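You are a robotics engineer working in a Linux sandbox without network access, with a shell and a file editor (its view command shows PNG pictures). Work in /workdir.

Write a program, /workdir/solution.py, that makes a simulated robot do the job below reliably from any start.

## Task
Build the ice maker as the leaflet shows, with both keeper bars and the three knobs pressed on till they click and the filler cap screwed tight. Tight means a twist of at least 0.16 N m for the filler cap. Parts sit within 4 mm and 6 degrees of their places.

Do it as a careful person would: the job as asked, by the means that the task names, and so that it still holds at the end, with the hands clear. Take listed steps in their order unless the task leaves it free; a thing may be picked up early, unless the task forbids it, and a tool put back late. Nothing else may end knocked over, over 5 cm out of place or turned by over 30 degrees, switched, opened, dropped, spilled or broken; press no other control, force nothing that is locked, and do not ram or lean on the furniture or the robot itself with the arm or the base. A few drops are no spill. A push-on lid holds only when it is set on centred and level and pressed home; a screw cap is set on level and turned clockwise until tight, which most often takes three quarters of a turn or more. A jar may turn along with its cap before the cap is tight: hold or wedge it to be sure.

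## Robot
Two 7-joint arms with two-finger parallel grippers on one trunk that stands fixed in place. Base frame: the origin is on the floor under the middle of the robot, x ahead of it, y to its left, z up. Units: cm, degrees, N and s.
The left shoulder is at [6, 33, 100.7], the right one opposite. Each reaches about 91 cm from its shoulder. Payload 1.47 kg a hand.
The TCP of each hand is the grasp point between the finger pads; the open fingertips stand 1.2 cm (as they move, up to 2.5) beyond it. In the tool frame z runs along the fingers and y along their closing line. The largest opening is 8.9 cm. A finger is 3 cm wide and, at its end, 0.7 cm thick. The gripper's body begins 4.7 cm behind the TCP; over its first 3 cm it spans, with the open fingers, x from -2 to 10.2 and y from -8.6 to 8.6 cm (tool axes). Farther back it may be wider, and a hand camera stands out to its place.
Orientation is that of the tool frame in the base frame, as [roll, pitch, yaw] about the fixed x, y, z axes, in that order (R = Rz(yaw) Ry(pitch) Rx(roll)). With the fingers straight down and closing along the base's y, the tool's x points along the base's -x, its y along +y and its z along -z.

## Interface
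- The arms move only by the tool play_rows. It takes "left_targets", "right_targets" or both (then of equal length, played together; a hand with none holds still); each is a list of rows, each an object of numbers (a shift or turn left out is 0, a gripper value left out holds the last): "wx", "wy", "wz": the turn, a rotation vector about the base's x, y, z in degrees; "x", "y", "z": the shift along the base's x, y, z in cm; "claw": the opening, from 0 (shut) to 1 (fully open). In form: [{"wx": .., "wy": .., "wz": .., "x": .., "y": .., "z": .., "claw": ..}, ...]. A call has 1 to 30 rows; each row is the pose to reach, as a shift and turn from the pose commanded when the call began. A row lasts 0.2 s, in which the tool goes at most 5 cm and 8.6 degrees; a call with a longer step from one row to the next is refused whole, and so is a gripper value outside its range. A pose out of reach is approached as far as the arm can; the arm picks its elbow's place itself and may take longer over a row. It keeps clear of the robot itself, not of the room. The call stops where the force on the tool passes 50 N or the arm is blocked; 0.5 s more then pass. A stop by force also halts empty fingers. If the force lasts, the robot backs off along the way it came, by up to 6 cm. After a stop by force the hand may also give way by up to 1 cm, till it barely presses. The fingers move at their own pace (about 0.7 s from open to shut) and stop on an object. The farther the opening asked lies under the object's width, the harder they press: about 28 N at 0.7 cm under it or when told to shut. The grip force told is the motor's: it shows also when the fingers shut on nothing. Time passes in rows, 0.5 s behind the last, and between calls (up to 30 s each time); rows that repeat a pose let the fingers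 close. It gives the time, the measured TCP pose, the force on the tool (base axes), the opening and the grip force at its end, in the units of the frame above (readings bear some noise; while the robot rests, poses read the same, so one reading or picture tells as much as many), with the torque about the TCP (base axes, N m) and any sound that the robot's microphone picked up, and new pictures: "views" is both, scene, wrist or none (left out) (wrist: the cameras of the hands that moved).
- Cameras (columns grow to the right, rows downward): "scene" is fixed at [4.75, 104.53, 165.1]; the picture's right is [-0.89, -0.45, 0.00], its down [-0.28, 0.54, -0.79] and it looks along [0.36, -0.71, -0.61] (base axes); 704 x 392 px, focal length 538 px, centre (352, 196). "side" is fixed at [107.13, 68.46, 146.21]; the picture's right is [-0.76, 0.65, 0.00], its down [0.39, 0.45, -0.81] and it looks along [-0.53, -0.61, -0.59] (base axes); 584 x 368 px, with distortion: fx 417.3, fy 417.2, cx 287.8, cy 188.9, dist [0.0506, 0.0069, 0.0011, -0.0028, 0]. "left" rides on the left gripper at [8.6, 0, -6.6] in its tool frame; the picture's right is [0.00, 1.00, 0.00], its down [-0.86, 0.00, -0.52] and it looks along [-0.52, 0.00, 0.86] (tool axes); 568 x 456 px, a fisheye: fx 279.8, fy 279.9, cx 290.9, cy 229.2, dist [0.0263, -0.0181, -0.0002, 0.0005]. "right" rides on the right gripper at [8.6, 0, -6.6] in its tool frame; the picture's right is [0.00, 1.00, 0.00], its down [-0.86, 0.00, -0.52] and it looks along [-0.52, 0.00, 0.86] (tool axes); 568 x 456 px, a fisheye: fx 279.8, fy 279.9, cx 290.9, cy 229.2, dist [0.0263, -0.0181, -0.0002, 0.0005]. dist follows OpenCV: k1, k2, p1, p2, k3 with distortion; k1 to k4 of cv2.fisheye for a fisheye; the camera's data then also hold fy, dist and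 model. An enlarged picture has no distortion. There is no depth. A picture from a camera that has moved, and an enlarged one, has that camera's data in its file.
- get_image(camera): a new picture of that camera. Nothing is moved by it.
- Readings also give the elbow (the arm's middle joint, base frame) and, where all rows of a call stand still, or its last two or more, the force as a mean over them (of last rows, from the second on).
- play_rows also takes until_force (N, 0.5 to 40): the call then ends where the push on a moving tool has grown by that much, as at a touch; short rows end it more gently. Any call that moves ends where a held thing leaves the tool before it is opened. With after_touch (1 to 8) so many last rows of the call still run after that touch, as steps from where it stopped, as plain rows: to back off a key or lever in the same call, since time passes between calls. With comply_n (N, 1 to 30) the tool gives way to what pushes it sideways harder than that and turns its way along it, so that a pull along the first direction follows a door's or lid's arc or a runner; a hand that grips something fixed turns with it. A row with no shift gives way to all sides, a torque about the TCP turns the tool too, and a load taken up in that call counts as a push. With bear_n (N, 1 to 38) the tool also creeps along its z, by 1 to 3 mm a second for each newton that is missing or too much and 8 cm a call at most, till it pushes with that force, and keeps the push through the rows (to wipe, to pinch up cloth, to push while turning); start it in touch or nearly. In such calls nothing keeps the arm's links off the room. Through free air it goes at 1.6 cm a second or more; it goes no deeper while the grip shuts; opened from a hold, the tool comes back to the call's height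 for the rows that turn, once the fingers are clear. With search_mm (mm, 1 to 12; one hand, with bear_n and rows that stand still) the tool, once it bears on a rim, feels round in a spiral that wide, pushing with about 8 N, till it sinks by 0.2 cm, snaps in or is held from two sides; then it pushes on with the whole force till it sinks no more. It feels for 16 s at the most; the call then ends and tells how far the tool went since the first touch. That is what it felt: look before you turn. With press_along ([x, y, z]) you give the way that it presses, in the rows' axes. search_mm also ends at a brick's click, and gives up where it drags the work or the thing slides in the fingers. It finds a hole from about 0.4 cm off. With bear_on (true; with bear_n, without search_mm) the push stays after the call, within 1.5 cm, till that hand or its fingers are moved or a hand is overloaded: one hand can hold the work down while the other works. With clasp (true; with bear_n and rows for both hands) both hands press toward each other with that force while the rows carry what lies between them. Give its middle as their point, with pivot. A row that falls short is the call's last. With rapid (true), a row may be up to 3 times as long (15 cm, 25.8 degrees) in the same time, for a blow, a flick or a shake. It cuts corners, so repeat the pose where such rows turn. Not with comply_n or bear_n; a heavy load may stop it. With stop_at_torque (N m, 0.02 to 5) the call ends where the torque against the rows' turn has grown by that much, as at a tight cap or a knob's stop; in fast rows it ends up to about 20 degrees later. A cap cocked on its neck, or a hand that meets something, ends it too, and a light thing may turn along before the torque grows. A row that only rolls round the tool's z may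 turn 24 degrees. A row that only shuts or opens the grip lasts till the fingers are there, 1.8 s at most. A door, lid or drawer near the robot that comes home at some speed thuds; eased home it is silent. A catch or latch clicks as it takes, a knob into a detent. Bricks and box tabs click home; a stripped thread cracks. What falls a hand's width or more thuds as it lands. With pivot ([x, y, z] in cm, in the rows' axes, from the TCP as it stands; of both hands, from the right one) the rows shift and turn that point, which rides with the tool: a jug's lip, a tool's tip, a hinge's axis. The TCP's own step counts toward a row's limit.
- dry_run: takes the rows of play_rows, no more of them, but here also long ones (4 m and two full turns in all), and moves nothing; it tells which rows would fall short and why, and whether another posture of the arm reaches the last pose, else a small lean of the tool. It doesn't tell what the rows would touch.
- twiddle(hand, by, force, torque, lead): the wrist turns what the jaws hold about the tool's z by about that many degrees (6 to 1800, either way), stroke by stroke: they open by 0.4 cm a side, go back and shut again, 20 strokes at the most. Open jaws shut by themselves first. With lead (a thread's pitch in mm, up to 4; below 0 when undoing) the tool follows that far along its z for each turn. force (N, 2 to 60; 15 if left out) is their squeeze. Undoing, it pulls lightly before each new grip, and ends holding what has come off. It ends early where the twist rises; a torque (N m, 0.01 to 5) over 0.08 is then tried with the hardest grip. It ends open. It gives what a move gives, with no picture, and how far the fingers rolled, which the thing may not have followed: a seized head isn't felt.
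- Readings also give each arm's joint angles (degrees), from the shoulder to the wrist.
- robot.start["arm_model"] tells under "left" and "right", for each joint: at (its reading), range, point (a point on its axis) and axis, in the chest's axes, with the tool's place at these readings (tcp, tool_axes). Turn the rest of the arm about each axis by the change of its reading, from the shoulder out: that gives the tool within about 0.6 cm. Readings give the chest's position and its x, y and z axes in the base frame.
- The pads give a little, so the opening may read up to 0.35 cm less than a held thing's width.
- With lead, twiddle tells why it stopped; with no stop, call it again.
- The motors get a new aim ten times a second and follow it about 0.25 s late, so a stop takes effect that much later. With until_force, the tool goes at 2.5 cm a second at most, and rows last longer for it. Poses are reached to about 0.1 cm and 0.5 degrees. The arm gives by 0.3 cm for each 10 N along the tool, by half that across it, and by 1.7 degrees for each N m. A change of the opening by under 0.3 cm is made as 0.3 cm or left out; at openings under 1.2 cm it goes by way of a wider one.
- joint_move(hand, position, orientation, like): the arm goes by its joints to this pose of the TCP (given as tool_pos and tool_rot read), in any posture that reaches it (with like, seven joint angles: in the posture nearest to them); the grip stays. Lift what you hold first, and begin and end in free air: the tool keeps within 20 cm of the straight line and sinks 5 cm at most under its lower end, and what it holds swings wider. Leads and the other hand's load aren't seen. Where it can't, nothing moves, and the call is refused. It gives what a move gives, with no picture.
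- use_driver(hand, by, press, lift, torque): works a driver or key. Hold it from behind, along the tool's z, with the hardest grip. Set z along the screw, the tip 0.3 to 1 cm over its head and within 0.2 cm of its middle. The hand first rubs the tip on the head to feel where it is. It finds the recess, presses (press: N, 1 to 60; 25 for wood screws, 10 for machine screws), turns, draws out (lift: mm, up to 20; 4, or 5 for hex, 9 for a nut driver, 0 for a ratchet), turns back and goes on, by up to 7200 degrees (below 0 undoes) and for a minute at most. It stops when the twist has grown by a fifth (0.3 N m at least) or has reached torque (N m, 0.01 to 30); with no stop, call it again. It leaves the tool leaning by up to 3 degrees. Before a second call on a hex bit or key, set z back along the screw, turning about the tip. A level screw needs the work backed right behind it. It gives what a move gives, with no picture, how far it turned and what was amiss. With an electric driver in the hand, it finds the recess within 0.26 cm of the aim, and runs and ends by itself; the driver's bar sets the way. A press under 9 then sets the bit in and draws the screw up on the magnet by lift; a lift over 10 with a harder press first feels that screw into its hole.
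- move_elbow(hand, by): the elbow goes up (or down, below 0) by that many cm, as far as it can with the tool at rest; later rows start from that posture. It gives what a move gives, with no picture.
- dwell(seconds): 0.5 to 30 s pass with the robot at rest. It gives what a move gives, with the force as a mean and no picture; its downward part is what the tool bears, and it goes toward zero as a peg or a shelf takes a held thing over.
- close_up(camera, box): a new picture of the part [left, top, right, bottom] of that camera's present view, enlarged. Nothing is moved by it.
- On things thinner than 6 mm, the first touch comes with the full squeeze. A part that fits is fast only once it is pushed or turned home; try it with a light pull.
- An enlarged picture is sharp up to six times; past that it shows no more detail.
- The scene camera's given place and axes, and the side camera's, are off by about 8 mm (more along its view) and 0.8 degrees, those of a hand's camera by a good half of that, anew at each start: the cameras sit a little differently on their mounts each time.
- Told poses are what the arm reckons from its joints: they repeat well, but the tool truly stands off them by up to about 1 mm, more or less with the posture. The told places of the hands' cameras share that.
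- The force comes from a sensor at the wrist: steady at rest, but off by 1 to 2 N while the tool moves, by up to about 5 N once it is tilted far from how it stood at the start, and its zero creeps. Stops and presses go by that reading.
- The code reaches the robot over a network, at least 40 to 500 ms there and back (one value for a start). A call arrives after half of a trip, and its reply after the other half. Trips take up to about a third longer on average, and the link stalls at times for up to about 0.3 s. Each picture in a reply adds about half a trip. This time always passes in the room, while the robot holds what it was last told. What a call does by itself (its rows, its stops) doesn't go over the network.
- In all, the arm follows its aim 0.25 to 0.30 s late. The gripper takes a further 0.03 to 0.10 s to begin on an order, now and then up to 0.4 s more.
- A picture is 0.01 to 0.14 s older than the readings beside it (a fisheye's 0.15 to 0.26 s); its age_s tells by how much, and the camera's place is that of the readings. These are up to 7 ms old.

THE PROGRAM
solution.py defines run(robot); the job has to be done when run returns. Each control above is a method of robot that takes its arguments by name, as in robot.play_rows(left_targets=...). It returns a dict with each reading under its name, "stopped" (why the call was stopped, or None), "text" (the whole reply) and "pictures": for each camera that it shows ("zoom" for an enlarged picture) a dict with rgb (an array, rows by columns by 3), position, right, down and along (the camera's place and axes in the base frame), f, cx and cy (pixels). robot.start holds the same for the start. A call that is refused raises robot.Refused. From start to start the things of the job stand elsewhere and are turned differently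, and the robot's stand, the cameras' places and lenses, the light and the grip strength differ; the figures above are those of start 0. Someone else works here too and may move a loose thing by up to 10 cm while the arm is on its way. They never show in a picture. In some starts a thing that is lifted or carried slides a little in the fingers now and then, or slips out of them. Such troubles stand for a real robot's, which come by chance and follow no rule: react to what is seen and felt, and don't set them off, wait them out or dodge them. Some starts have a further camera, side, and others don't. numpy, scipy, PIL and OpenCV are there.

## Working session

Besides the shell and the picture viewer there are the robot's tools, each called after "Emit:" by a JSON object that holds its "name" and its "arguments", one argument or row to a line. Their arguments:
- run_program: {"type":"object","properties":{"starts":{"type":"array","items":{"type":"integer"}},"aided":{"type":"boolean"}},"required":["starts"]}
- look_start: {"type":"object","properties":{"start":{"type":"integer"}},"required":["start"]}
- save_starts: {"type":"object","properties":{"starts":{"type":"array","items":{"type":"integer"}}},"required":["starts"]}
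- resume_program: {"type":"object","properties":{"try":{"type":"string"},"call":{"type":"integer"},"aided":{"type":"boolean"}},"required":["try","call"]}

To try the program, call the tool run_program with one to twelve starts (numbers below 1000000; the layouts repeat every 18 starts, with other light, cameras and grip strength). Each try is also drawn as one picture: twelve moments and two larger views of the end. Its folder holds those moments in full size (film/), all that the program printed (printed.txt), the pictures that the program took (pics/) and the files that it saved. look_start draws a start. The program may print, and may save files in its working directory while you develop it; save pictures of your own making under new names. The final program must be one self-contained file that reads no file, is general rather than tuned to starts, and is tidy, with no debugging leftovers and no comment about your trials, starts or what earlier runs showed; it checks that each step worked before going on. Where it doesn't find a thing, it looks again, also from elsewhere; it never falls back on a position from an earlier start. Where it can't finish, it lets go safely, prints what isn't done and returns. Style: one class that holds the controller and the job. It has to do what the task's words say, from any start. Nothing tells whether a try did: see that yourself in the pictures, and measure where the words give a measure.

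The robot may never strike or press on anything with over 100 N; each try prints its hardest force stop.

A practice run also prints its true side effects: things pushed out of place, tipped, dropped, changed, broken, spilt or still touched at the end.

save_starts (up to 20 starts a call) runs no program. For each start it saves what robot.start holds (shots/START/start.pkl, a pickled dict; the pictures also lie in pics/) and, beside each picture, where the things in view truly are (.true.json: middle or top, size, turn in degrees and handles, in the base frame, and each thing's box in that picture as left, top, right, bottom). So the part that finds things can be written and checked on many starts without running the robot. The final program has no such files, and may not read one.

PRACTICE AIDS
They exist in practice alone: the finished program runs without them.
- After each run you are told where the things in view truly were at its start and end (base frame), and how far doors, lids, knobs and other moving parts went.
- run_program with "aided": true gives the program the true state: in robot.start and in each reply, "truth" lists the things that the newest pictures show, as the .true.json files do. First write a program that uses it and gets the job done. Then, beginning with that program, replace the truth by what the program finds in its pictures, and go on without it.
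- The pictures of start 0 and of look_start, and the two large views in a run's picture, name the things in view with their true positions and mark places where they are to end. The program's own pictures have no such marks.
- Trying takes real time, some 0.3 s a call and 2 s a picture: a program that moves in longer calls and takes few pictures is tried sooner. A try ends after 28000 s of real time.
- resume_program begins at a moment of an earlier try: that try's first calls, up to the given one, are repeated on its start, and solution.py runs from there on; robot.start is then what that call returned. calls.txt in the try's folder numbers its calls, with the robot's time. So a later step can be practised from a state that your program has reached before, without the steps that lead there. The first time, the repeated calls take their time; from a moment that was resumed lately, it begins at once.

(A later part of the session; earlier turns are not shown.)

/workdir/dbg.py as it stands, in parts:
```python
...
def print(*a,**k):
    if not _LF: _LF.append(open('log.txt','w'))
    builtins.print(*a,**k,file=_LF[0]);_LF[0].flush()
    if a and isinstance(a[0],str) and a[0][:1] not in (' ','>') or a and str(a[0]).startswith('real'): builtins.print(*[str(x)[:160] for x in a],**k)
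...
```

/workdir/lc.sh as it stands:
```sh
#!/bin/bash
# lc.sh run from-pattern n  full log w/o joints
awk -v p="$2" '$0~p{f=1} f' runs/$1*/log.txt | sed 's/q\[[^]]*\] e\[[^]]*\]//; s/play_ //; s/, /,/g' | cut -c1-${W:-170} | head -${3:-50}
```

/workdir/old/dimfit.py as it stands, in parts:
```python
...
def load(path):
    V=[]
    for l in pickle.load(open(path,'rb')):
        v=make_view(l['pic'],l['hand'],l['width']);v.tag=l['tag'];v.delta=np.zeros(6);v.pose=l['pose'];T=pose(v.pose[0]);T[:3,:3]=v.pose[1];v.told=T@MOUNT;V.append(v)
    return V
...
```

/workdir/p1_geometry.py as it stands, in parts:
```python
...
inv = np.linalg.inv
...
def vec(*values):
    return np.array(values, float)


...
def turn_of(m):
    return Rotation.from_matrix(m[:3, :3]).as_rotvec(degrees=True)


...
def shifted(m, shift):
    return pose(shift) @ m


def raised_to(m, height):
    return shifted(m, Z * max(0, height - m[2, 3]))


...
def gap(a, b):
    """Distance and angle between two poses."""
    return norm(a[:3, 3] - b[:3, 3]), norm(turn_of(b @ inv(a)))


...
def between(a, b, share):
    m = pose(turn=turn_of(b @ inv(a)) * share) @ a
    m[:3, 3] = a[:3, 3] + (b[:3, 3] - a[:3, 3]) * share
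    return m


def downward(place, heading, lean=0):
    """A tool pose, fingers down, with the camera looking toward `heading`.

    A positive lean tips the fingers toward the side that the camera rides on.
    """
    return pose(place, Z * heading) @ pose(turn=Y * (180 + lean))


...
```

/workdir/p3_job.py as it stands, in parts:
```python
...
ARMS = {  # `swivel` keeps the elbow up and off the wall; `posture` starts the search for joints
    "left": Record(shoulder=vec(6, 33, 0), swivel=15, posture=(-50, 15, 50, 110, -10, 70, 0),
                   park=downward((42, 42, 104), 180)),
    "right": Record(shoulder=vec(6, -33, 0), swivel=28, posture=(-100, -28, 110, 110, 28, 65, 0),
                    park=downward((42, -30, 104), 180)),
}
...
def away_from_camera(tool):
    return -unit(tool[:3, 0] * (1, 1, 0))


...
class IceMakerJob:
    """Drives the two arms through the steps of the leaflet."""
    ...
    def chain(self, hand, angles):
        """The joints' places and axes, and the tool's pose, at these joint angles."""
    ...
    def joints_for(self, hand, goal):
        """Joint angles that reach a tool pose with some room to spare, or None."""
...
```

```bash
cd /workdir; ls runs/018_start15 | head -20; cat runs/018_start15/printed.txt | tail -30; cat start0/pics/000_scene.json; ls shots | head -30
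```

```text
calls.txt
f001.jpg
f002.jpg
f003.jpg
f004.jpg
f005.jpg
f006.jpg
f007.jpg
f008.jpg
f009.jpg
f010.jpg
f011.jpg
f012.jpg
f013.jpg
f014.jpg
f015.jpg
f016.jpg
f017.jpg
f018.jpg
f019.jpg
keeper bar: stopped in row 8 (right hand): the arm was blocked (forearm on something outside); the commanded pose is now the measured one
knob: the bore missed the shaft
The ice maker is built.
real 1374 s, cpu 52 s, pictures 55, calls 411
{"position": [4.75, 104.53, 165.1], "right": [-0.8911, -0.4538, 0.0], "down": [-0.2758, 0.5415, -0.7942], "along": [0.3604, -0.7077, -0.6077], "f": 538.5, "cx": 352.0, "cy": 196.0, "age_s": 0.108}0
1
10
11
12
13
14
15
16
17
2
3
4
5
6
7
8
9
```

```bash
cd /workdir && ls runs/018_start15/*.png runs/018_start15/film; W=220 ./lc.sh 018_start15 "bring filler" 90
```

```text
runs/018_start15/film.png
runs/018_start15/map.png

runs/018_start15/film:
00_0s.png
01_42s.png
02_70s.png
03_117s.png
04_153s.png
05_215s.png
06_279s.png
07_387s.png
08_480s.png
09_656s.png
10_772s.png
11_869s.png
> bring filler cap [0.0,0.0,13.2,0]
> examine filler cap [37.4,-30.1,74.8,0] [44.2,16.3,94.1,4]
   c361 joint r [34.46,-30.56,97.95] [-179.9,-0.2,10.0] F[-0.2,0.1,0.6] T[-0.03,-0.03,0.0] w2.96  t752  
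   c362 r [34.48,-30.62,84.71] [180.0,0.2,10.1] F[-0.2,0.2,0.8] T[-0.03,-0.04,0.0] w7.57  t754  
    truth#53 [('cap',[37.5,-30.1,76.3],-87.0,0)]
    fit#53 filler cap at [37.4,-30.09,74.79] [0.0,-0.0,-90.0] moved [-0.04,-0.03,-0.01] [0.0,-0.0,-0.0] a0.97 n116 t1.00 kNone s1.20
   c364 r [37.46,-30.06,82.71] [180.0,0.2,10.1] F[-0.1,-0.2,1.2] T[0.02,-0.01,-0.01] w7.57  t756  
   c365 r [37.41,-30.09,77.71] [179.7,-0.4,9.6] F[-0.4,0.5,0.9] T[-0.08,-0.05,0.0] w7.57  t760 {'until_force': 5} 
   c366 r [37.41,-30.1,77.72] [179.7,-0.4,9.6] F[-0.5,0.3,0.9] T[-0.07,-0.06,0.0] w4.96  t762  
   c367 r [44.51,8.86,97.0] [179.7,-0.4,95.7] F[-0.3,-0.2,0.9] T[0.01,-0.06,-0.01] w4.88  t769  
   c368 r [45.08,12.48,97.13] [179.8,-0.2,103.7] F[-0.4,0.2,0.6] T[-0.05,-0.06,0.0] w4.88  t770  
> aim [0.0,0.0,13.2,0]
   c369 r [45.07,12.48,97.11] [179.8,-0.2,103.7] F[-0.3,0.2,0.7] T[-0.05,-0.05,0.0] w4.88  t772 {'until_force': 6} 
    truth#54 [('cover',[44.3,16.3,86.2],4.0,0),('strainer',[44.4,16.4,88.2],-83.0,0),('cap',[45.1,12.4,95.7],2.0,0)]
    fit#54 filler cap at [45.11,12.41,94.15] [-0.0,-0.0,4.1] moved [0.06,-0.05,-0.02] [0.2,-0.1,0.0] a0.91 n86 t0.95 kNone s1.08
    fit#54 filler cap at [45.12,12.41,94.15] [-0.1,-0.0,4.1] moved [0.06,-0.05,-0.03] [0.1,-0.1,0.0] a0.92 n86 t0.95 kNone s1.10
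    fit#54 filler cap at [45.12,12.41,94.15] [-0.1,-0.0,4.1] moved [0.06,-0.05,-0.03] [0.1,-0.1,0.0] a0.92 n86 t0.95 kNone s1.10
  HELD [-0.09,0.02,2.96] [116.2,137.4,0.5]
    fit#54 asm at [44.3,16.39,73.99] [0.0,-0.0,3.8] moved [0.12,0.07,-0.0] [0.0,-0.0,-0.1] a0.95 n175 t1.00 kNone s1.20
   c371 r [44.28,16.38,92.29] [179.7,-0.3,103.3] F[-0.2,0.2,0.4] T[-0.04,-0.03,-0.01] w4.88  t774  
   c372 r [44.26,16.4,92.28] [179.7,-0.2,103.3] F[-0.2,0.2,0.4] T[-0.04,-0.04,-0.01] w4.88  t776  
   c373 r [44.28,16.55,92.27] [179.7,-0.2,103.3] F[-0.7,0.4,0.0] T[-0.07,-0.11,-0.01] w4.88  t777  
   c374 r [44.3,16.5,90.71] [-180.0,-0.5,103.7] F[-0.5,0.3,0.8] T[-0.04,-0.23,0.0] w4.88  t780 {'until_force': 4} ["stopped in row 10 (right hand): the force on the tool changed by as much as was asked; the commanded pos
  LOWER rest 0.61 rel [0.03,0.06,13.76]
   c375 r [44.31,16.57,90.57] [180.0,-0.4,-12.2] F[0.0,1.2,9.0] T[-0.27,0.11,0.03] w4.88  t787 {'bear_n': 10,'stop_at_torque': 0.25} 
   c376 r [44.3,16.55,90.56] [180.0,-0.4,-12.3] F[-0.3,0.4,1.0] T[-0.08,-0.05,0.0] w6.53  t789  
   c377 r [44.23,16.51,89.95] [180.0,-0.3,103.8] F[-0.3,0.1,0.6] T[-0.04,-0.05,0.0] w6.53  t791  
   c378 r [44.32,16.53,90.63] [-179.8,-0.8,103.7] F[-0.4,0.3,0.3] T[-0.06,-0.06,0.0] w6.53  t792  
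   c379 r [44.3,16.52,90.5] [-179.9,-0.3,103.7] F[-0.5,0.0,0.9] T[-0.01,-0.07,0.0] w6.53  t794  
   c380 r [44.3,16.52,90.55] [179.6,-0.4,103.7] F[-0.8,0.1,1.0] T[-0.02,-0.11,0.0] w6.53  t795  
   c381 r [44.32,16.54,90.55] [179.6,-0.4,103.7] F[-0.7,0.2,0.8] T[-0.04,-0.1,0.0] w4.96  t797  
   c382 r [44.35,16.6,90.42] [179.6,-0.6,-12.4] F[-2.1,-3.1,7.6] T[-0.18,0.03,0.04] w4.96  t804 {'bear_n': 10,'stop_at_torque': 0.25} 
   c383 r [44.34,16.59,90.42] [179.6,-0.5,-12.4] F[-0.3,0.3,0.4] T[-0.05,-0.06,0.0] w6.44  t806  
   c384 r [44.31,16.62,89.87] [-179.8,-0.3,103.8] F[-0.6,-0.1,0.4] T[0.01,-0.1,-0.01] w6.44  t808  
   c385 r [44.33,16.5,90.42] [179.9,-0.9,103.7] F[-0.3,0.1,0.6] T[-0.03,-0.05,0.0] w6.44  t809  
   c386 r [44.31,16.59,90.42] [179.7,-0.4,103.7] F[-0.6,0.1,0.5] T[-0.05,-0.09,0.0] w6.44  t811  
   c387 r [44.38,16.66,90.42] [-179.8,-0.3,103.7] F[-0.2,0.1,0.6] T[-0.03,-0.03,0.0] w6.44  t812  
   c388 r [44.36,16.66,90.43] [-179.7,-0.3,103.7] F[-0.1,0.0,0.7] T[-0.03,-0.01,0.0] w5.00  t814  
   c389 r [44.45,16.62,90.3] [-179.8,-0.7,-12.5] F[-0.8,-3.4,9.0] T[-0.13,0.12,0.03] w5.00  t821 {'bear_n': 10,'stop_at_torque': 0.25} 
   c390 r [44.44,16.61,90.29] [-179.8,-0.6,-12.5] F[-0.3,0.0,0.5] T[0.01,-0.04,-0.01] w6.48  t823  
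   c391 r [44.33,16.64,89.67] [180.0,-0.6,103.8] F[-0.6,0.1,0.4] T[-0.03,-0.09,0.0] w6.48  t825  
   c392 r [44.49,16.56,90.3] [-180.0,-0.6,103.6] F[-0.3,0.1,0.7] T[-0.03,-0.04,-0.01] w6.48  t827  
   c393 r [44.45,16.65,90.27] [-179.7,0.1,103.6] F[-0.9,0.1,0.2] T[-0.03,-0.13,-0.01] w6.48  t828  
   c394 r [44.45,16.62,90.32] [-180.0,-0.5,103.6] F[-0.7,0.1,0.4] T[-0.03,-0.11,-0.01] w6.48  t829  
   c395 r [44.44,16.62,90.32] [-179.9,-0.6,103.6] F[-0.8,0.0,0.6] T[0.0,-0.12,-0.01] w5.00  t832  
   c396 r [44.43,16.7,90.16] [-179.9,-0.7,-11.9] F[-0.8,-0.8,10.1] T[-0.24,0.08,0.03] w5.00  t838 {'bear_n': 10,'stop_at_torque': 0.25} 
   c397 r [44.42,16.69,90.15] [-180.0,-0.7,-11.9] F[-0.4,0.1,0.8] T[-0.03,-0.06,0.0] w6.48  t840  
   c398 r [44.38,16.63,89.49] [180.0,-0.7,103.4] F[-0.5,0.3,0.9] T[-0.07,-0.07,0.0] w6.48  t843  
   c399 r [44.47,16.67,90.14] [179.8,-0.2,103.8] F[-0.6,0.1,0.4] T[-0.04,-0.08,-0.01] w6.48  t844  
   c400 r [44.38,16.73,90.23] [-180.0,-0.7,103.8] F[-0.6,0.2,0.8] T[-0.06,-0.08,0.0] w6.48  t846  
   c401 r [44.45,16.64,90.12] [-180.0,-0.7,103.8] F[-0.7,0.1,1.2] T[-0.03,-0.09,0.0] w6.48  t847  
   c402 r [44.45,16.65,90.14] [-180.0,-0.7,103.8] F[-0.7,0.1,1.3] T[-0.04,-0.09,0.0] w4.96  t849  
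   c403 r [44.44,16.7,90.08] [-180.0,-0.7,35.8] F[-1.4,-1.1,1.0] T[-0.07,-0.08,-0.18] w4.96  t854 {'bear_n': 10,'stop_at_torque': 0.25} ['stopped in row 19 (right hand): the torque grew by the amount asked; the commanded
   c404 r [44.44,16.7,90.08] [180.0,-0.7,36.3] F[-0.3,0.3,0.6] T[-0.06,-0.04,-0.01] w7.48  t856  
   c405 r [44.46,16.77,95.08] [180.0,-0.8,36.3] F[-0.5,0.3,0.6] T[-0.06,-0.08,-0.01] w7.48  t857  
   c406 r [44.43,16.75,97.98] [180.0,-0.8,36.3] F[-0.9,0.4,0.7] T[-0.07,-0.12,0.0] w7.48  t859  
   c407 joint r [44.94,13.57,98.03] [179.6,-0.3,103.3] F[-0.5,0.0,0.7] T[0.0,-0.07,0.0] w7.48  t862  
   c408 r [44.91,13.5,97.04] [179.9,-0.1,103.5] F[-0.1,0.3,0.8] T[-0.04,-0.01,-0.01] w7.48  t863  
    truth#55 [('tray',[44.5,15.6,82.3],4.0,90),('cover',[44.6,16.7,86.2],4.0,0),('strainer',[44.6,16.7,88.2],-83.0,0),('cap',[44.6,16.7,88.8],-170.0,0)]
> check_seat  filler cap [0.0,0.0,13.2,0]
    fit#55 asm at [44.28,16.7,73.99] [-0.0,0.0,4.1] moved [-0.02,0.31,-0.0] [-0.0,0.0,0.3] a1.00 n37 t1.00 kNone s1.09
    fit#55 filler cap at [44.51,16.63,87.13] [-0.5,0.8,3.8] moved [0.21,0.24,-0.02] [-0.5,0.7,0.0] a0.94 n116 t1.00 kNone s1.12
    fit#55 filler cap at [44.56,16.72,87.57] [-4.1,-0.6,3.8] moved [0.26,0.33,0.42] [-4.1,-0.7,0.0] a0.80 n114 t1.00 kNone s1.02
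   c410 joint r [42.05,-30.03,104.0] [179.9,0.1,0.0] F[-0.3,0.3,0.6] T[-0.05,-0.05,0.0] w7.48  t868  
   c411 r [41.91,-29.97,104.01] [179.9,0.1,0.1] F[-0.5,0.2,0.5] T[-0.03,-0.08,0.0] w7.48  t869  
The ice maker is built.
real 1374 s,cpu 52 s,pictures 55,calls 411
```

View /workdir/runs/018_start15/film.png

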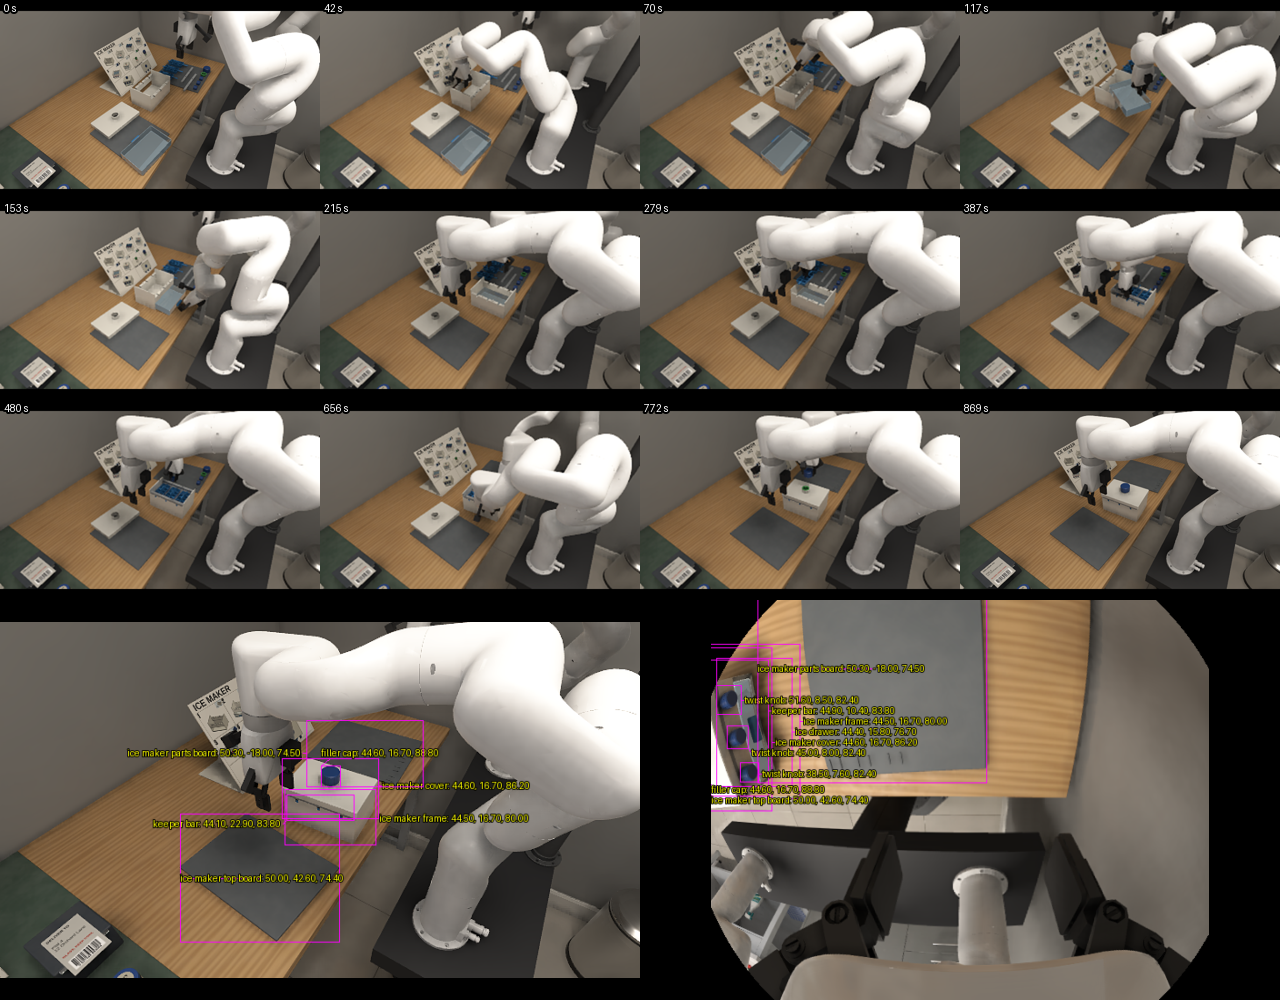

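```bash
cd /workdir && grep -n -E "^   c[0-9]+ \S+ r |^> (bring|examine)" runs/018_start15/log.txt | sed 's/ F\[.*w[0-9.]* / /; s/, /,/g' | cut -c1-150 | awk 'NR>60 && NR<150'
```

```text
265:   c151 play_ r [60.14,-26.23,79.55] [-179.7,0.2,3.0] q[53,42,-53,107,42,53,-23] e[-17,120] t337 {'until_force': 5} 
266:   c152 play_ r [60.13,-26.21,79.56] [-179.7,0.2,3.0] q[53,42,-53,107,42,53,-23] e[-17,120] t338  
267:   c153 play_ r [35.35,10.16,92.79] [-179.9,-0.1,89.6] q[99,16,-47,108,14,60,-44] e[-20,127] t346  
268:   c154 play_ r [35.41,10.01,92.76] [-179.4,0.2,89.6] q[98,17,-47,108,14,61,-44] e[-20,127] t347  
270:   c155 play_ r [35.4,10.09,91.26] [-179.4,0.2,89.6] q[100,19,-49,109,17,59,-46] e[-19,127] t348 {'until_force': 6} 
277:   c157 play_ r [35.3,12.2,87.5] [179.4,1.5,89.6] q[97,26,-45,106,20,56,-46] e[-16,125] t351  
278:   c158 play_ r [35.3,12.19,87.61] [179.7,1.1,89.6] q[97,25,-45,107,20,56,-46] e[-16,125] t352  
279:   c159 play_ r [35.39,12.26,87.49] [-179.9,1.3,89.6] q[96,26,-45,106,21,57,-46] e[-16,125] t354  
280:   c160 play_ r [35.41,12.24,85.39] [-180.0,0.7,89.7] lies on the row's line,as far along as "]
282:   c161 play_ r [35.41,12.24,85.4] [-180.0,0.7,89.7] q[95,27,-43,108,22,53,-48] e[-15,124] t358  
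283:   c162 play_ r [35.4,12.22,90.42] [-180.0,0.7,89.7] q[96,22,-44,105,18,59,-45] e[-17,126] t360  
284:   c163 play_ r [35.36,9.18,92.33] [179.7,1.5,89.6] q[98,16,-47,109,12,60,-43] e[-20,127] t361  
290:> bring keeper bar [0.0,6.3,9.2,0]
291:> examine keeper bar [41.5,-11.5,74.7,92] [42.1,18.3,86.8,0]
292:   c165 play_ r [35.34,9.13,97.95] [179.8,1.5,89.6] q[101,13,-50,103,9,69,-41] e[-22,128] t364  
293:   c166 joint r [41.63,-14.49,97.99] [-179.9,-0.1,91.6] q[-35,-25,55,127,22,68,-82] e[-23,128] t368  
294:   c167 play_ r [41.61,-14.46,84.45] [-179.8,0.0,91.6] q[-49,-6,77,140,9,41,-71] e[-27,129] t370  
297:   c169 play_ r [41.58,-11.38,82.58] [-179.7,0.0,91.6] q[-42,12,72,138,-18,39,-46] e[-34,129] t372  
298:   c170 play_ r [41.46,-11.4,77.5] [-179.7,0.0,91.7] q[-28,21,57,138,-32,34,-36] e[-35,127] t375 {'until_force': 5} 
299:   c171 play_ r [41.48,-11.41,77.52] [-179.8,0.0,91.7] q[-28,21,57,138,-32,34,-36] e[-35,127] t376  
300:   c172 play_ r [41.42,-11.28,89.89] [179.5,0.0,91.8] the measured one']
303:> bring keeper bar [0.0,6.3,9.2,0]
304:   c173 play_ r [42.09,15.7,90.73] [-179.5,-0.1,-0.5] q[-84,-44,119,85,40,72,31] e[-10,119] t383  ['the right forearm leant on something,up to 26 
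306:   c174 play_ r [42.05,15.74,89.51] [179.8,0.0,-0.5] q[-84,-45,120,85,40,72,31] e[-9,119] t385 {'until_force': 6} 
313:   c176 play_ r [41.9,18.39,88.14] [179.2,0.2,-0.5] q[-87,-50,122,78,42,74,33] e[-8,117] t387  
314:   c177 play_ r [42.03,18.37,88.11] [178.7,-0.1,-0.5] q[-87,-50,122,78,41,74,33] e[-8,117] t389  
315:   c178 play_ r [41.97,18.46,88.11] [178.9,0.6,-0.5] q[-88,-51,122,77,42,75,33] e[-8,116] t390  
316:   c179 play_ r [41.96,18.39,86.15] [179.1,0.0,-0.5] lies on the row's line,as far along as "]
318:   c180 play_ r [41.96,18.41,86.16] [179.1,0.0,-0.5] q[-87,-52,123,79,43,72,32] e[-8,116] t394  
319:   c181 play_ r [41.94,18.34,87.95] [179.1,0.0,-0.5] q[-87,-50,122,79,42,74,33] e[-8,117] t396  
320:   c182 play_ r [41.93,18.36,87.94] [178.7,-0.3,-0.5] q[-87,-51,122,78,42,74,33] e[-8,116] t397  
321:   c183 play_ r [42.17,18.61,86.85] [179.9,-0.1,-0.4] lies on the row's line,as far along as "]
322:   c184 play_ r [41.93,18.36,87.85] [179.2,0.0,-0.4] q[-87,-51,121,79,43,74,32] e[-8,116] t403  
323:   c185 play_ r [42.0,18.3,87.96] [179.2,0.0,-0.4] q[-87,-51,121,79,43,74,32] e[-8,116] t404  
324:   c186 play_ r [41.94,18.41,87.95] [178.8,-0.3,-0.9] q[-87,-51,121,78,42,74,33] e[-8,116] t406  
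325:   c187 play_ r [41.94,18.41,87.95] [179.2,0.0,-0.4] q[-87,-51,121,79,43,74,32] e[-8,116] t407  
327:> bring keeper bar [0.0,-6.3,9.2,0]
328:> examine keeper bar [46.9,-18.2,74.8,93] [41.9,5.7,86.8,0]
329:   c188 play_ r [41.93,18.29,98.04] [179.2,0.2,-0.3] q[-89,-47,118,67,39,87,35] e[-9,118] t409  
330:   c189 joint r [47.04,-21.14,97.96] [180.0,0.0,93.2] q[-58,-24,66,123,24,69,-96] e[-21,128] t412  
331:   c190 play_ r [47.11,-21.19,84.58] [-179.8,-0.2,92.7] q[-84,-17,99,134,24,45,-94] e[-23,128] t414  
334:   c192 play_ r [46.97,-18.14,82.55] [179.9,0.3,93.2] q[-89,-21,108,133,29,43,-94] e[-20,127] t417  
335:   c193 play_ r [46.89,-18.21,77.6] [-179.9,-0.2,93.2] q[-99,-27,121,133,39,38,-101] e[-18,125] t420 {'until_force': 5} 
336:   c194 play_ r [46.89,-18.2,77.61] [-179.9,-0.2,93.2] q[-99,-27,121,133,39,38,-101] e[-18,125] t421  
337:   c195 play_ r [41.95,8.35,90.74] [179.8,-0.1,-0.5] q[-71,-47,101,100,48,74,18] e[-10,119] t427  
339:   c196 play_ r [41.87,8.24,89.62] [-179.8,-0.5,-0.4] q[-71,-48,101,102,49,72,17] e[-10,119] t429 {'until_force': 6} 
346:   c198 play_ r [42.04,5.98,88.18] [179.2,0.1,-0.4] q[-70,-48,101,106,49,71,15] e[-10,119] t431  
347:   c199 play_ r [42.04,6.01,88.18] [178.8,-0.2,-0.4] q[-70,-48,101,105,49,71,15] e[-10,119] t432  
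348:   c200 play_ r [42.08,6.04,86.12] [179.3,-0.2,-0.9] lies on the row's line,as far along as "]
350:   c201 play_ r [42.09,6.07,86.12] [178.6,-0.1,-0.9] q[-71,-49,103,106,51,69,15] e[-9,118] t437  
351:   c202 play_ r [42.03,5.98,87.88] [178.6,-0.1,-0.9] q[-70,-48,102,105,49,71,16] e[-9,119] t438  
352:   c203 play_ r [42.03,5.98,87.86] [178.6,0.0,-0.9] q[-70,-48,102,105,49,71,16] e[-9,119] t440  
353:   c204 play_ r [42.2,6.09,86.84] [179.2,-0.1,-0.8] lies on the row's line,as far along as "]
354:   c205 play_ r [41.9,5.93,87.82] [178.0,-0.2,-0.8] q[-70,-48,101,105,49,71,16] e[-9,119] t445  
355:   c206 play_ r [41.99,5.98,87.91] [178.5,0.0,-0.8] q[-70,-48,102,105,49,71,16] e[-9,119] t447  
356:   c207 play_ r [42.07,6.03,87.92] [178.7,-0.4,-0.8] q[-70,-48,101,106,49,70,16] e[-9,119] t448  
357:   c208 play_ r [41.99,5.98,87.78] [178.4,0.0,-1.3] q[-70,-48,102,105,49,71,16] e[-9,119] t449  
359:> bring knob [6.6,-8.7,8.3,0]
360:> examine knob [36.3,-7.3,76.2,-133] [48.6,-0.1,82.3,-1]
361:   c209 play_ r [42.04,5.87,98.05] [178.5,0.0,-1.3] q[-69,-42,94,97,41,82,20] e[-12,122] t451  
362:   c210 joint r [33.76,-5.05,97.97] [-180.0,-0.1,-42.7] q[-16,-27,54,129,23,69,68] e[-25,128] t453  
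363:   c211 play_ r [33.77,-4.95,84.78] [180.0,0.0,-43.4] q[-29,-11,74,141,16,42,75] e[-26,129] t455  
366:   c213 play_ r [33.75,-4.98,98.04] [-179.8,-0.1,-43.4] q[-16,-27,53,129,23,68,69] e[-26,128] t459  
367:   c214 joint r [32.37,-7.0,98.01] [-179.8,0.0,2.7] q[-11,-31,47,133,24,70,20] e[-26,127] t461  
368:   c215 play_ r [32.44,-7.05,84.72] [179.8,-0.2,2.7] q[-18,-16,64,146,21,43,25] e[-26,129] t463  
371:   c217 play_ r [35.44,-6.94,82.72] [179.9,0.2,3.5] q[-32,-2,74,143,3,37,35] e[-28,130] t466  
372:   c218 play_ r [35.41,-6.98,77.74] [179.9,0.2,3.1] q[-21,15,60,143,-26,31,57] e[-32,128] t469 {'until_force': 5} 
373:   c219 play_ r [35.4,-6.97,77.75] [179.9,0.2,3.1] q[-21,15,60,143,-26,31,57] e[-32,128] t471  
374:   c220 play_ r [48.67,-0.55,89.51] [180.0,0.1,89.1] q[-16,31,62,106,-31,62,-30] e[-33,124] t476  
376:   c221 play_ r [48.6,-0.61,83.89] [-180.0,0.2,89.5] q[-13,36,58,109,-37,56,-27] e[-33,122] t480 {'until_force': 6} 
386:   c226 play_ r [48.85,0.99,83.93] [179.8,-0.6,89.5] q[-10,37,57,106,-38,56,-26] e[-32,122] t489  
387:   c227 play_ r [48.87,1.0,83.8] [-179.9,-1.0,89.0] q[-11,38,57,107,-37,55,-26] e[-32,121] t490  
388:   c228 play_ r [48.76,0.96,83.87] [179.8,-0.5,89.5] q[-11,37,57,107,-38,56,-26] e[-32,122] t492  
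389:   c229 play_ r [48.99,3.44,83.9] [179.4,-0.5,88.9] q[-5,39,55,102,-38,57,-23] e[-30,121] t495 {'until_force': 7} 
390:   c230 play_ r [48.91,3.74,83.9] [179.7,-0.9,88.9] q[-5,40,55,102,-38,57,-23] e[-30,121] t496  
391:   c231 play_ r [48.81,1.09,83.88] [179.7,-0.9,88.9] q[-10,37,56,107,-37,55,-25] e[-32,122] t498  
392:   c232 play_ r [48.8,1.07,83.86] [179.7,-0.9,88.9] q[-10,37,56,107,-37,55,-25] e[-32,122] t499  
393:   c233 play_ r [49.61,2.91,83.83] [179.7,0.7,88.0] lies on the row's line,as far along as "]
394:   c234 play_ r [48.86,1.47,83.89] [179.7,-0.7,88.8] the measured one']
395:   c235 play_ r [48.85,1.11,83.89] [179.8,-0.6,88.8] q[-9,37,56,107,-36,55,-26] e[-32,122] t506  
396:   c236 play_ r [48.74,1.07,83.89] [179.6,-1.3,88.8] q[-10,36,56,107,-36,54,-26] e[-32,122] t508  
397:   c237 play_ r [48.85,1.12,83.88] [179.4,-0.9,89.3] q[-10,36,56,107,-37,55,-26] e[-32,122] t509  
400:   c239 play_ r [48.82,1.11,97.95] [179.5,-0.8,89.3] q[-15,27,65,96,-25,72,-33] e[-32,125] t512  
401:   c240 joint r [42.42,11.59,97.99] [180.0,-20.1,89.3] q[-70,-26,105,105,48,61,-71] e[-17,126] t515  
402:   c241 play_ r [42.39,11.57,96.31] [-179.9,-19.8,89.0] q[-71,-28,107,106,49,59,-72] e[-17,125] t516  
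405:> bring knob [0.0,-8.7,8.3,0]
406:> examine knob [36.2,-12.2,76.1,-175] [44.2,1.3,82.3,3]
407:   c243 play_ r [42.39,11.63,98.08] [-179.8,-19.8,89.1] q[-70,-27,105,105,48,61,-71] e[-17,126] t518  
408:   c244 joint r [35.92,-9.21,97.94] [180.0,12.2,-85.1] q[-19,-31,44,136,36,68,92] e[-25,127] t523  
```

```bash
cd /workdir && grep -n "bore missed" runs/018_start15/log.txt; n=$(grep -n "bore missed" runs/018_start15/log.txt | head -1 | cut -d: -f1); sed -n "$((n-32)),$((n+26))p" runs/018_start15/log.txt | sed 's/q\[[^]]*\] e\[[^]]*\]//; s/play_ //; s/, /,/g' | cut -c1-200
```

```text
480:knob: the bore missed the shaft
    fit#40 asm at [43.93,14.94,73.99] [-0.0,-0.1,3.8] moved [0.42,1.24,-0.01] [-0.0,-0.1,0.9] a0.91 n902 t0.94 kNone s1.17
> bring knob [-6.6,-8.7,8.3,0]
> examine knob [36.6,-17.9,76.2,-180] [38.2,2.2,82.3,4]
   c275 r [43.58,12.88,97.98] [-179.9,-20.0,92.8] F[-0.4,0.1,0.7] T[-0.07,-0.06,-0.04] w8.87  t585  
   c276 joint r [36.63,-14.56,97.97] [-180.0,-0.2,-89.9] F[-0.1,-0.1,1.3] T[0.0,-0.01,0.0] w8.87  t589  
   c277 r [36.53,-14.46,84.74] [-179.9,0.1,-89.7] F[0.2,0.1,1.1] T[-0.03,0.03,0.0] w4.20  t591  
    truth#41 [('strainer',[37.1,-23.7,76.3],-87.0,0),('knob',[36.5,-18.1,76.2],-87.0,90)]
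    fit#41 knob at [36.52,-18.11,76.21] [2.3,-2.2,-87.7] moved [-0.07,-0.19,0.02] [-2.3,-2.4,91.9] a0.98 n82 t1.00 k1.0 s1.27
   c279 r [36.47,-14.51,98.07] [-179.7,0.2,-89.8] F[0.1,-0.1,0.8] T[-0.01,0.02,0.0] w4.20  t595  
   c280 joint r [33.05,-18.23,97.97] [-179.9,-2.9,2.4] F[0.2,-0.1,0.7] T[0.01,0.05,-0.01] w4.20  t598  
   c281 r [33.0,-18.22,84.77] [-179.9,-2.9,2.3] F[0.0,-0.1,1.1] T[0.01,0.01,0.01] w4.20  t600  
    truth#42 [('strainer',[37.1,-23.7,76.3],-87.0,0),('knob',[36.5,-18.1,76.2],-87.0,90)]
    fit#42 knob at [36.45,-18.12,76.2] [0.0,-0.0,-86.9] moved [-0.07,-0.01,-0.01] [-0.1,2.9,0.8] a0.94 n89 t0.81 k1.0 s1.19
   c283 r [36.08,-18.15,82.7] [179.9,-0.1,3.0] F[-0.3,-0.3,1.1] T[0.04,-0.04,-0.01] w4.20  t603  
   c284 r [36.07,-18.19,77.82] [179.9,-0.2,3.0] F[-0.3,-0.2,1.2] T[0.01,-0.03,0.01] w4.20  t606 {'until_force': 5} 
   c285 r [36.07,-18.2,77.82] [179.9,-0.2,3.0] F[-0.2,-0.1,1.1] T[0.0,-0.02,0.01] w2.69  t607  
   c286 r [38.2,1.86,89.59] [179.8,0.1,93.5] F[-0.1,0.0,1.0] T[-0.01,-0.02,0.0] w2.69  t613  
> aim [-6.6,-8.7,8.3,0]
   c287 r [38.23,1.9,83.94] [-179.9,-0.3,94.0] F[-0.2,0.1,0.9] T[-0.02,-0.02,0.0] w2.69  t616 {'until_force': 6} 
    truth#43 [('knob',[44.5,6.4,82.4],4.0,90),('knob',[38.3,2.3,82.3],4.0,90)]
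    fit#43 knob at [38.23,2.27,82.33] [-0.5,0.3,3.9] moved [0.09,-0.01,0.01] [-0.6,0.0,-0.2] a0.93 n54 t0.98 k1.0 s1.15
    fit#43 knob at [38.23,2.28,82.34] [-0.6,0.3,3.9] moved [0.09,-0.0,0.02] [-0.7,0.0,-0.2] a0.94 n54 t0.98 k1.0 s1.17
    fit#43 knob at [38.23,2.28,82.34] [-0.6,0.3,3.9] moved [0.09,-0.0,0.02] [-0.7,0.0,-0.2] a0.94 n54 t0.98 k1.0 s1.17
  HELD [0.36,0.03,1.61] [126.8,127.1,1.1]
    fit#43 asm at [44.03,15.02,73.96] [0.1,-0.0,3.6] moved [0.1,0.08,-0.04] [0.1,-0.0,-0.1] a0.89 n190 t1.00 kNone s1.14
   c289 l [37.36,26.44,83.27] [179.9,20.0,93.4] F[0.3,-0.1,0.9] T[0.05,0.06,0.0] w3.96  t619  
   c290 l [37.55,23.89,83.09] [-179.9,20.0,93.9] F[0.6,0.1,-0.1] T[-0.02,0.1,-0.02] w3.96  t621 {'until_force': 3} 
   c291 r [38.09,3.35,83.96] [179.6,-0.5,93.5] F[-0.5,0.3,0.7] T[-0.05,-0.07,0.0] w2.69  t622  
   c292 r [38.14,3.26,83.94] [179.9,-1.0,94.0] F[-0.5,0.1,0.8] T[-0.01,-0.07,0.0] w2.69  t624  
   c293 r [38.17,3.43,83.93] [179.9,-1.0,93.4] F[-0.7,-0.2,0.4] T[0.02,-0.1,0.0] w2.69  t625  
   c294 r [38.08,4.4,83.94] [180.0,-0.9,93.5] F[-0.1,0.3,1.0] T[-0.06,-0.03,0.01] w2.69  t628 {'until_force': 7} ["stopped in row 7 (right hand): the force on the tool changed by as much as was asked;
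   c295 l [37.26,27.86,83.12] [-179.9,20.0,93.9] F[0.5,-0.1,0.3] T[0.03,0.09,-0.02] w3.96  t629  
knob: the bore missed the shaft
> recover 
   c296 r [38.23,1.84,83.85] [-180.0,-0.2,94.0] F[0.0,-0.1,0.9] T[0.0,0.02,0.0] w2.69  t631  
> bring knob [-6.6,-8.7,8.3,0]
> aim [-6.6,-8.7,8.3,0]
   c297 r [38.17,1.93,83.99] [179.8,-0.9,94.0] F[-0.3,0.0,0.8] T[-0.01,-0.04,0.0] w2.69  t632 {'until_force': 6} 
    truth#44 [('knob',[44.6,6.5,82.4],4.0,90),('knob',[38.2,2.3,82.4],4.0,91)]
    fit#44 knob at [38.18,2.32,82.39] [-0.0,-0.0,3.9] moved [0.01,0.0,0.01] [-0.1,-0.0,0.1] a0.92 n52 t1.00 k0.94 s1.17
    fit#44 knob at [38.18,2.33,82.4] [-0.1,-0.0,3.9] moved [0.01,0.01,0.01] [-0.2,-0.0,0.1] a0.92 n52 t1.00 k0.94 s1.17
    fit#44 knob at [38.18,2.33,82.4] [-0.1,-0.0,3.9] moved [0.01,0.01,0.01] [-0.2,-0.0,0.1] a0.92 n52 t1.00 k0.94 s1.17
  HELD [0.36,0.03,1.6] [126.8,127.0,1.3]
    fit#44 asm at [44.08,15.13,73.97] [0.0,-0.0,3.5] moved [0.05,0.11,-0.03] [0.0,-0.0,-0.2] a0.82 n193 t1.00 kNone s1.08
   c299 l [37.41,26.51,83.26] [-179.9,19.9,93.4] F[0.4,-0.1,0.6] T[0.04,0.08,-0.01] w3.96  t634  
   c300 l [37.55,24.11,83.19] [-179.9,20.0,93.4] F[0.5,-0.4,0.2] T[0.07,0.09,-0.01] w3.96  t636 {'until_force': 3} 
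   c301 r [38.15,3.49,83.86] [179.8,-0.9,93.5] F[0.1,0.1,1.0] T[-0.03,0.02,-0.01] w2.69  t638  
   c302 r [38.15,3.5,83.96] [179.8,-0.9,93.5] F[-0.1,-0.2,0.8] T[0.01,0.0,-0.01] w2.69  t639  
   c303 r [38.15,3.5,83.96] [179.8,-0.9,93.5] F[0.0,-0.1,0.9] T[0.0,0.01,-0.01] w2.69  t640  
   c304 r [38.06,5.87,83.96] [179.9,-0.6,93.4] F[-0.3,-0.7,1.3] T[-0.09,-0.03,0.0] w2.69  t644 {'until_force': 7} ["stopped in row 12 (right hand): the force on the tool changed by as much as was aske
   c305 r [38.06,5.87,83.96] [179.9,-0.6,93.4] F[-0.1,0.4,0.8] T[-0.07,-0.01,0.0] w4.20  t645  
   c306 r [38.22,3.08,83.91] [179.9,-0.6,93.4] F[0.1,0.0,0.8] T[-0.01,0.01,-0.02] w4.20  t647  
   c307 r [38.21,3.11,83.91] [179.9,-0.6,93.4] F[-0.1,0.0,0.8] T[-0.02,-0.01,-0.02] w0.00  t649  
   c308 r [38.56,4.79,83.93] [-179.8,0.7,92.5] F[0.4,-1.3,0.5] T[0.0,0.04,0.0] w0.00  t652 {'until_force': 32} ['heard: snap',"stopped in row 15 (right hand): the force on the tool changed by as much 
   c309 r [38.23,3.08,83.87] [-180.0,-0.6,93.3] F[-0.2,-0.1,1.0] T[0.0,-0.02,-0.01] w0.00  t654  
   c310 r [38.26,3.11,83.99] [-180.0,-0.6,93.3] F[-0.1,0.3,1.2] T[-0.07,0.0,-0.01] w0.00  t656  
   c311 r [38.16,3.03,83.87] [179.6,-0.9,93.8] F[0.3,0.4,0.7] T[-0.07,0.05,-0.01] w0.00  t657  
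   c312 r [38.23,3.1,83.93] [-179.9,-0.6,93.3] F[-0.2,0.2,0.6] T[-0.05,-0.02,0.0] w0.00  t658  
  PRESS True
```

```bash
cd /workdir && cat > sim_elb.py <<'EOF'
from dev import *
st=pickle.load(open('shots/15/start.pkl','rb'))
class R: start=st
J=IceMakerJob(R)
print(st['arm_model']['right']['range'])
def follow(hand,q,goals):
    q=vec(*q);out=[]
    for goal in goals:
        s=J.chain(hand,q)[2];d,a=gap(s,goal);n=int(max(d/1,a/3))+1
        for k in range(1,n+1):
            g=between(s,goal,k/n)
            for _ in range(2):
                p,ax,t=J.chain(hand,q)
                Jm=np.r_[np.cross(ax,t[:3,3]-p).T/100,ax.T]
                q=q+np.degrees(np.linalg.pinv(Jm)@np.r_[(g-t)[:3,3]/100,np.radians(turn_of(g@inv(t)))])
        out.append((q.round(),J.chain(hand,q)[0][3].round()))
    return out
if __name__=='__main__':
    for o in follow('right',[-35,-25,55,127,22,68,-82],[downward((41.6,-14.5,84.5),271.6),downward((41.6,-11.4,82.5),271.6),downward((41.5,-11.4,77.5),271.6),downward((41.5,-11.4,90),271.6)]): print(o)
    for sw in (28,35,42,50):
        ARMS['right'].swivel=sw;worst=[];fail=0;n=0;low=[]
        for x in (30,36,42,50,58,66):
            for y in (-40,-30,-20,-10,-3):
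                for h in (90,180,270):
                    g=downward((x,y,77.5),h);hov=shifted(g,7*Z+3*away_from_camera(g));n+=1
                    q=J.joints_for('right',raised_to(hov,98))
                    if q is None: fail+=1;continue
                    o=follow('right',q,[hov,shifted(g,5*Z),g,shifted(g,13*Z),downward((max(42,min(x,56)),3,90),h)])
                    worst.append((min(e[1] for _,e in o),x,y,h));low.append((min(e[2] for _,e in o),max(e[1] for _,e in o),min(q[5] for q,_ in o)))
        print(sw,'fail',fail,'of',n,sorted(worst)[:6],'low z',min(l[0] for l in low),'max y',max(l[1] for l in low),'min q6',min(l[2] for l in low))
EOF
python sim_elb.py 2>&1 | sed 's/np.float64//g'
```

```text
[[-175.0, 175.0], [-116.0, 118.0], [-175.0, 175.0], [-3.0, 181.0], [-175.0, 175.0], [-95.0, 178.0], [-175.0, 175.0]]
(array([-49.,  -7.,  76., 141.,  11.,  41., -72.]), array([  8., -28., 130.]))
(array([-41.,  11.,  71., 138., -17.,  39., -47.]), array([ 15., -34., 129.]))
(array([-28.,  21.,  56., 139., -32.,  34., -37.]), array([ 20., -35., 127.]))
(array([-51., -29.,  78., 133.,  33.,  59., -86.]), array([  2., -20., 127.]))
28 fail 0 of 90 [((-45.0), 42, -30, 270), ((-43.0), 42, -40, 270), ((-39.0), 42, -40, 90), ((-38.0), 42, -40, 180), ((-36.0), 42, -30, 90), ((-36.0), 42, -20, 180)] low z 94.0 max y -6.0 min q6 -842.0
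35 fail 0 of 90 [((-45.0), 42, -30, 180), ((-32.0), 30, -20, 90), ((-32.0), 30, -10, 270), ((-31.0), 30, -20, 180), ((-31.0), 30, -10, 180), ((-29.0), 42, -40, 180)] low z 111.0 max y -10.0 min q6 25.0
42 fail 0 of 90 [((-27.0), 30, -20, 180), ((-26.0), 30, -10, 180), ((-25.0), 30, -20, 90), ((-25.0), 36, -40, 90), ((-25.0), 36, -40, 180), ((-25.0), 36, -30, 180)] low z 110.0 max y -8.0 min q6 28.0
50 fail 0 of 90 [((-24.0), 30, -20, 180), ((-23.0), 30, -10, 180), ((-22.0), 66, -40, 270), ((-21.0), 30, -30, 180), ((-21.0), 30, -20, 90), ((-21.0), 30, -10, 90)] low z 109.0 max y -7.0 min q6 35.0
```

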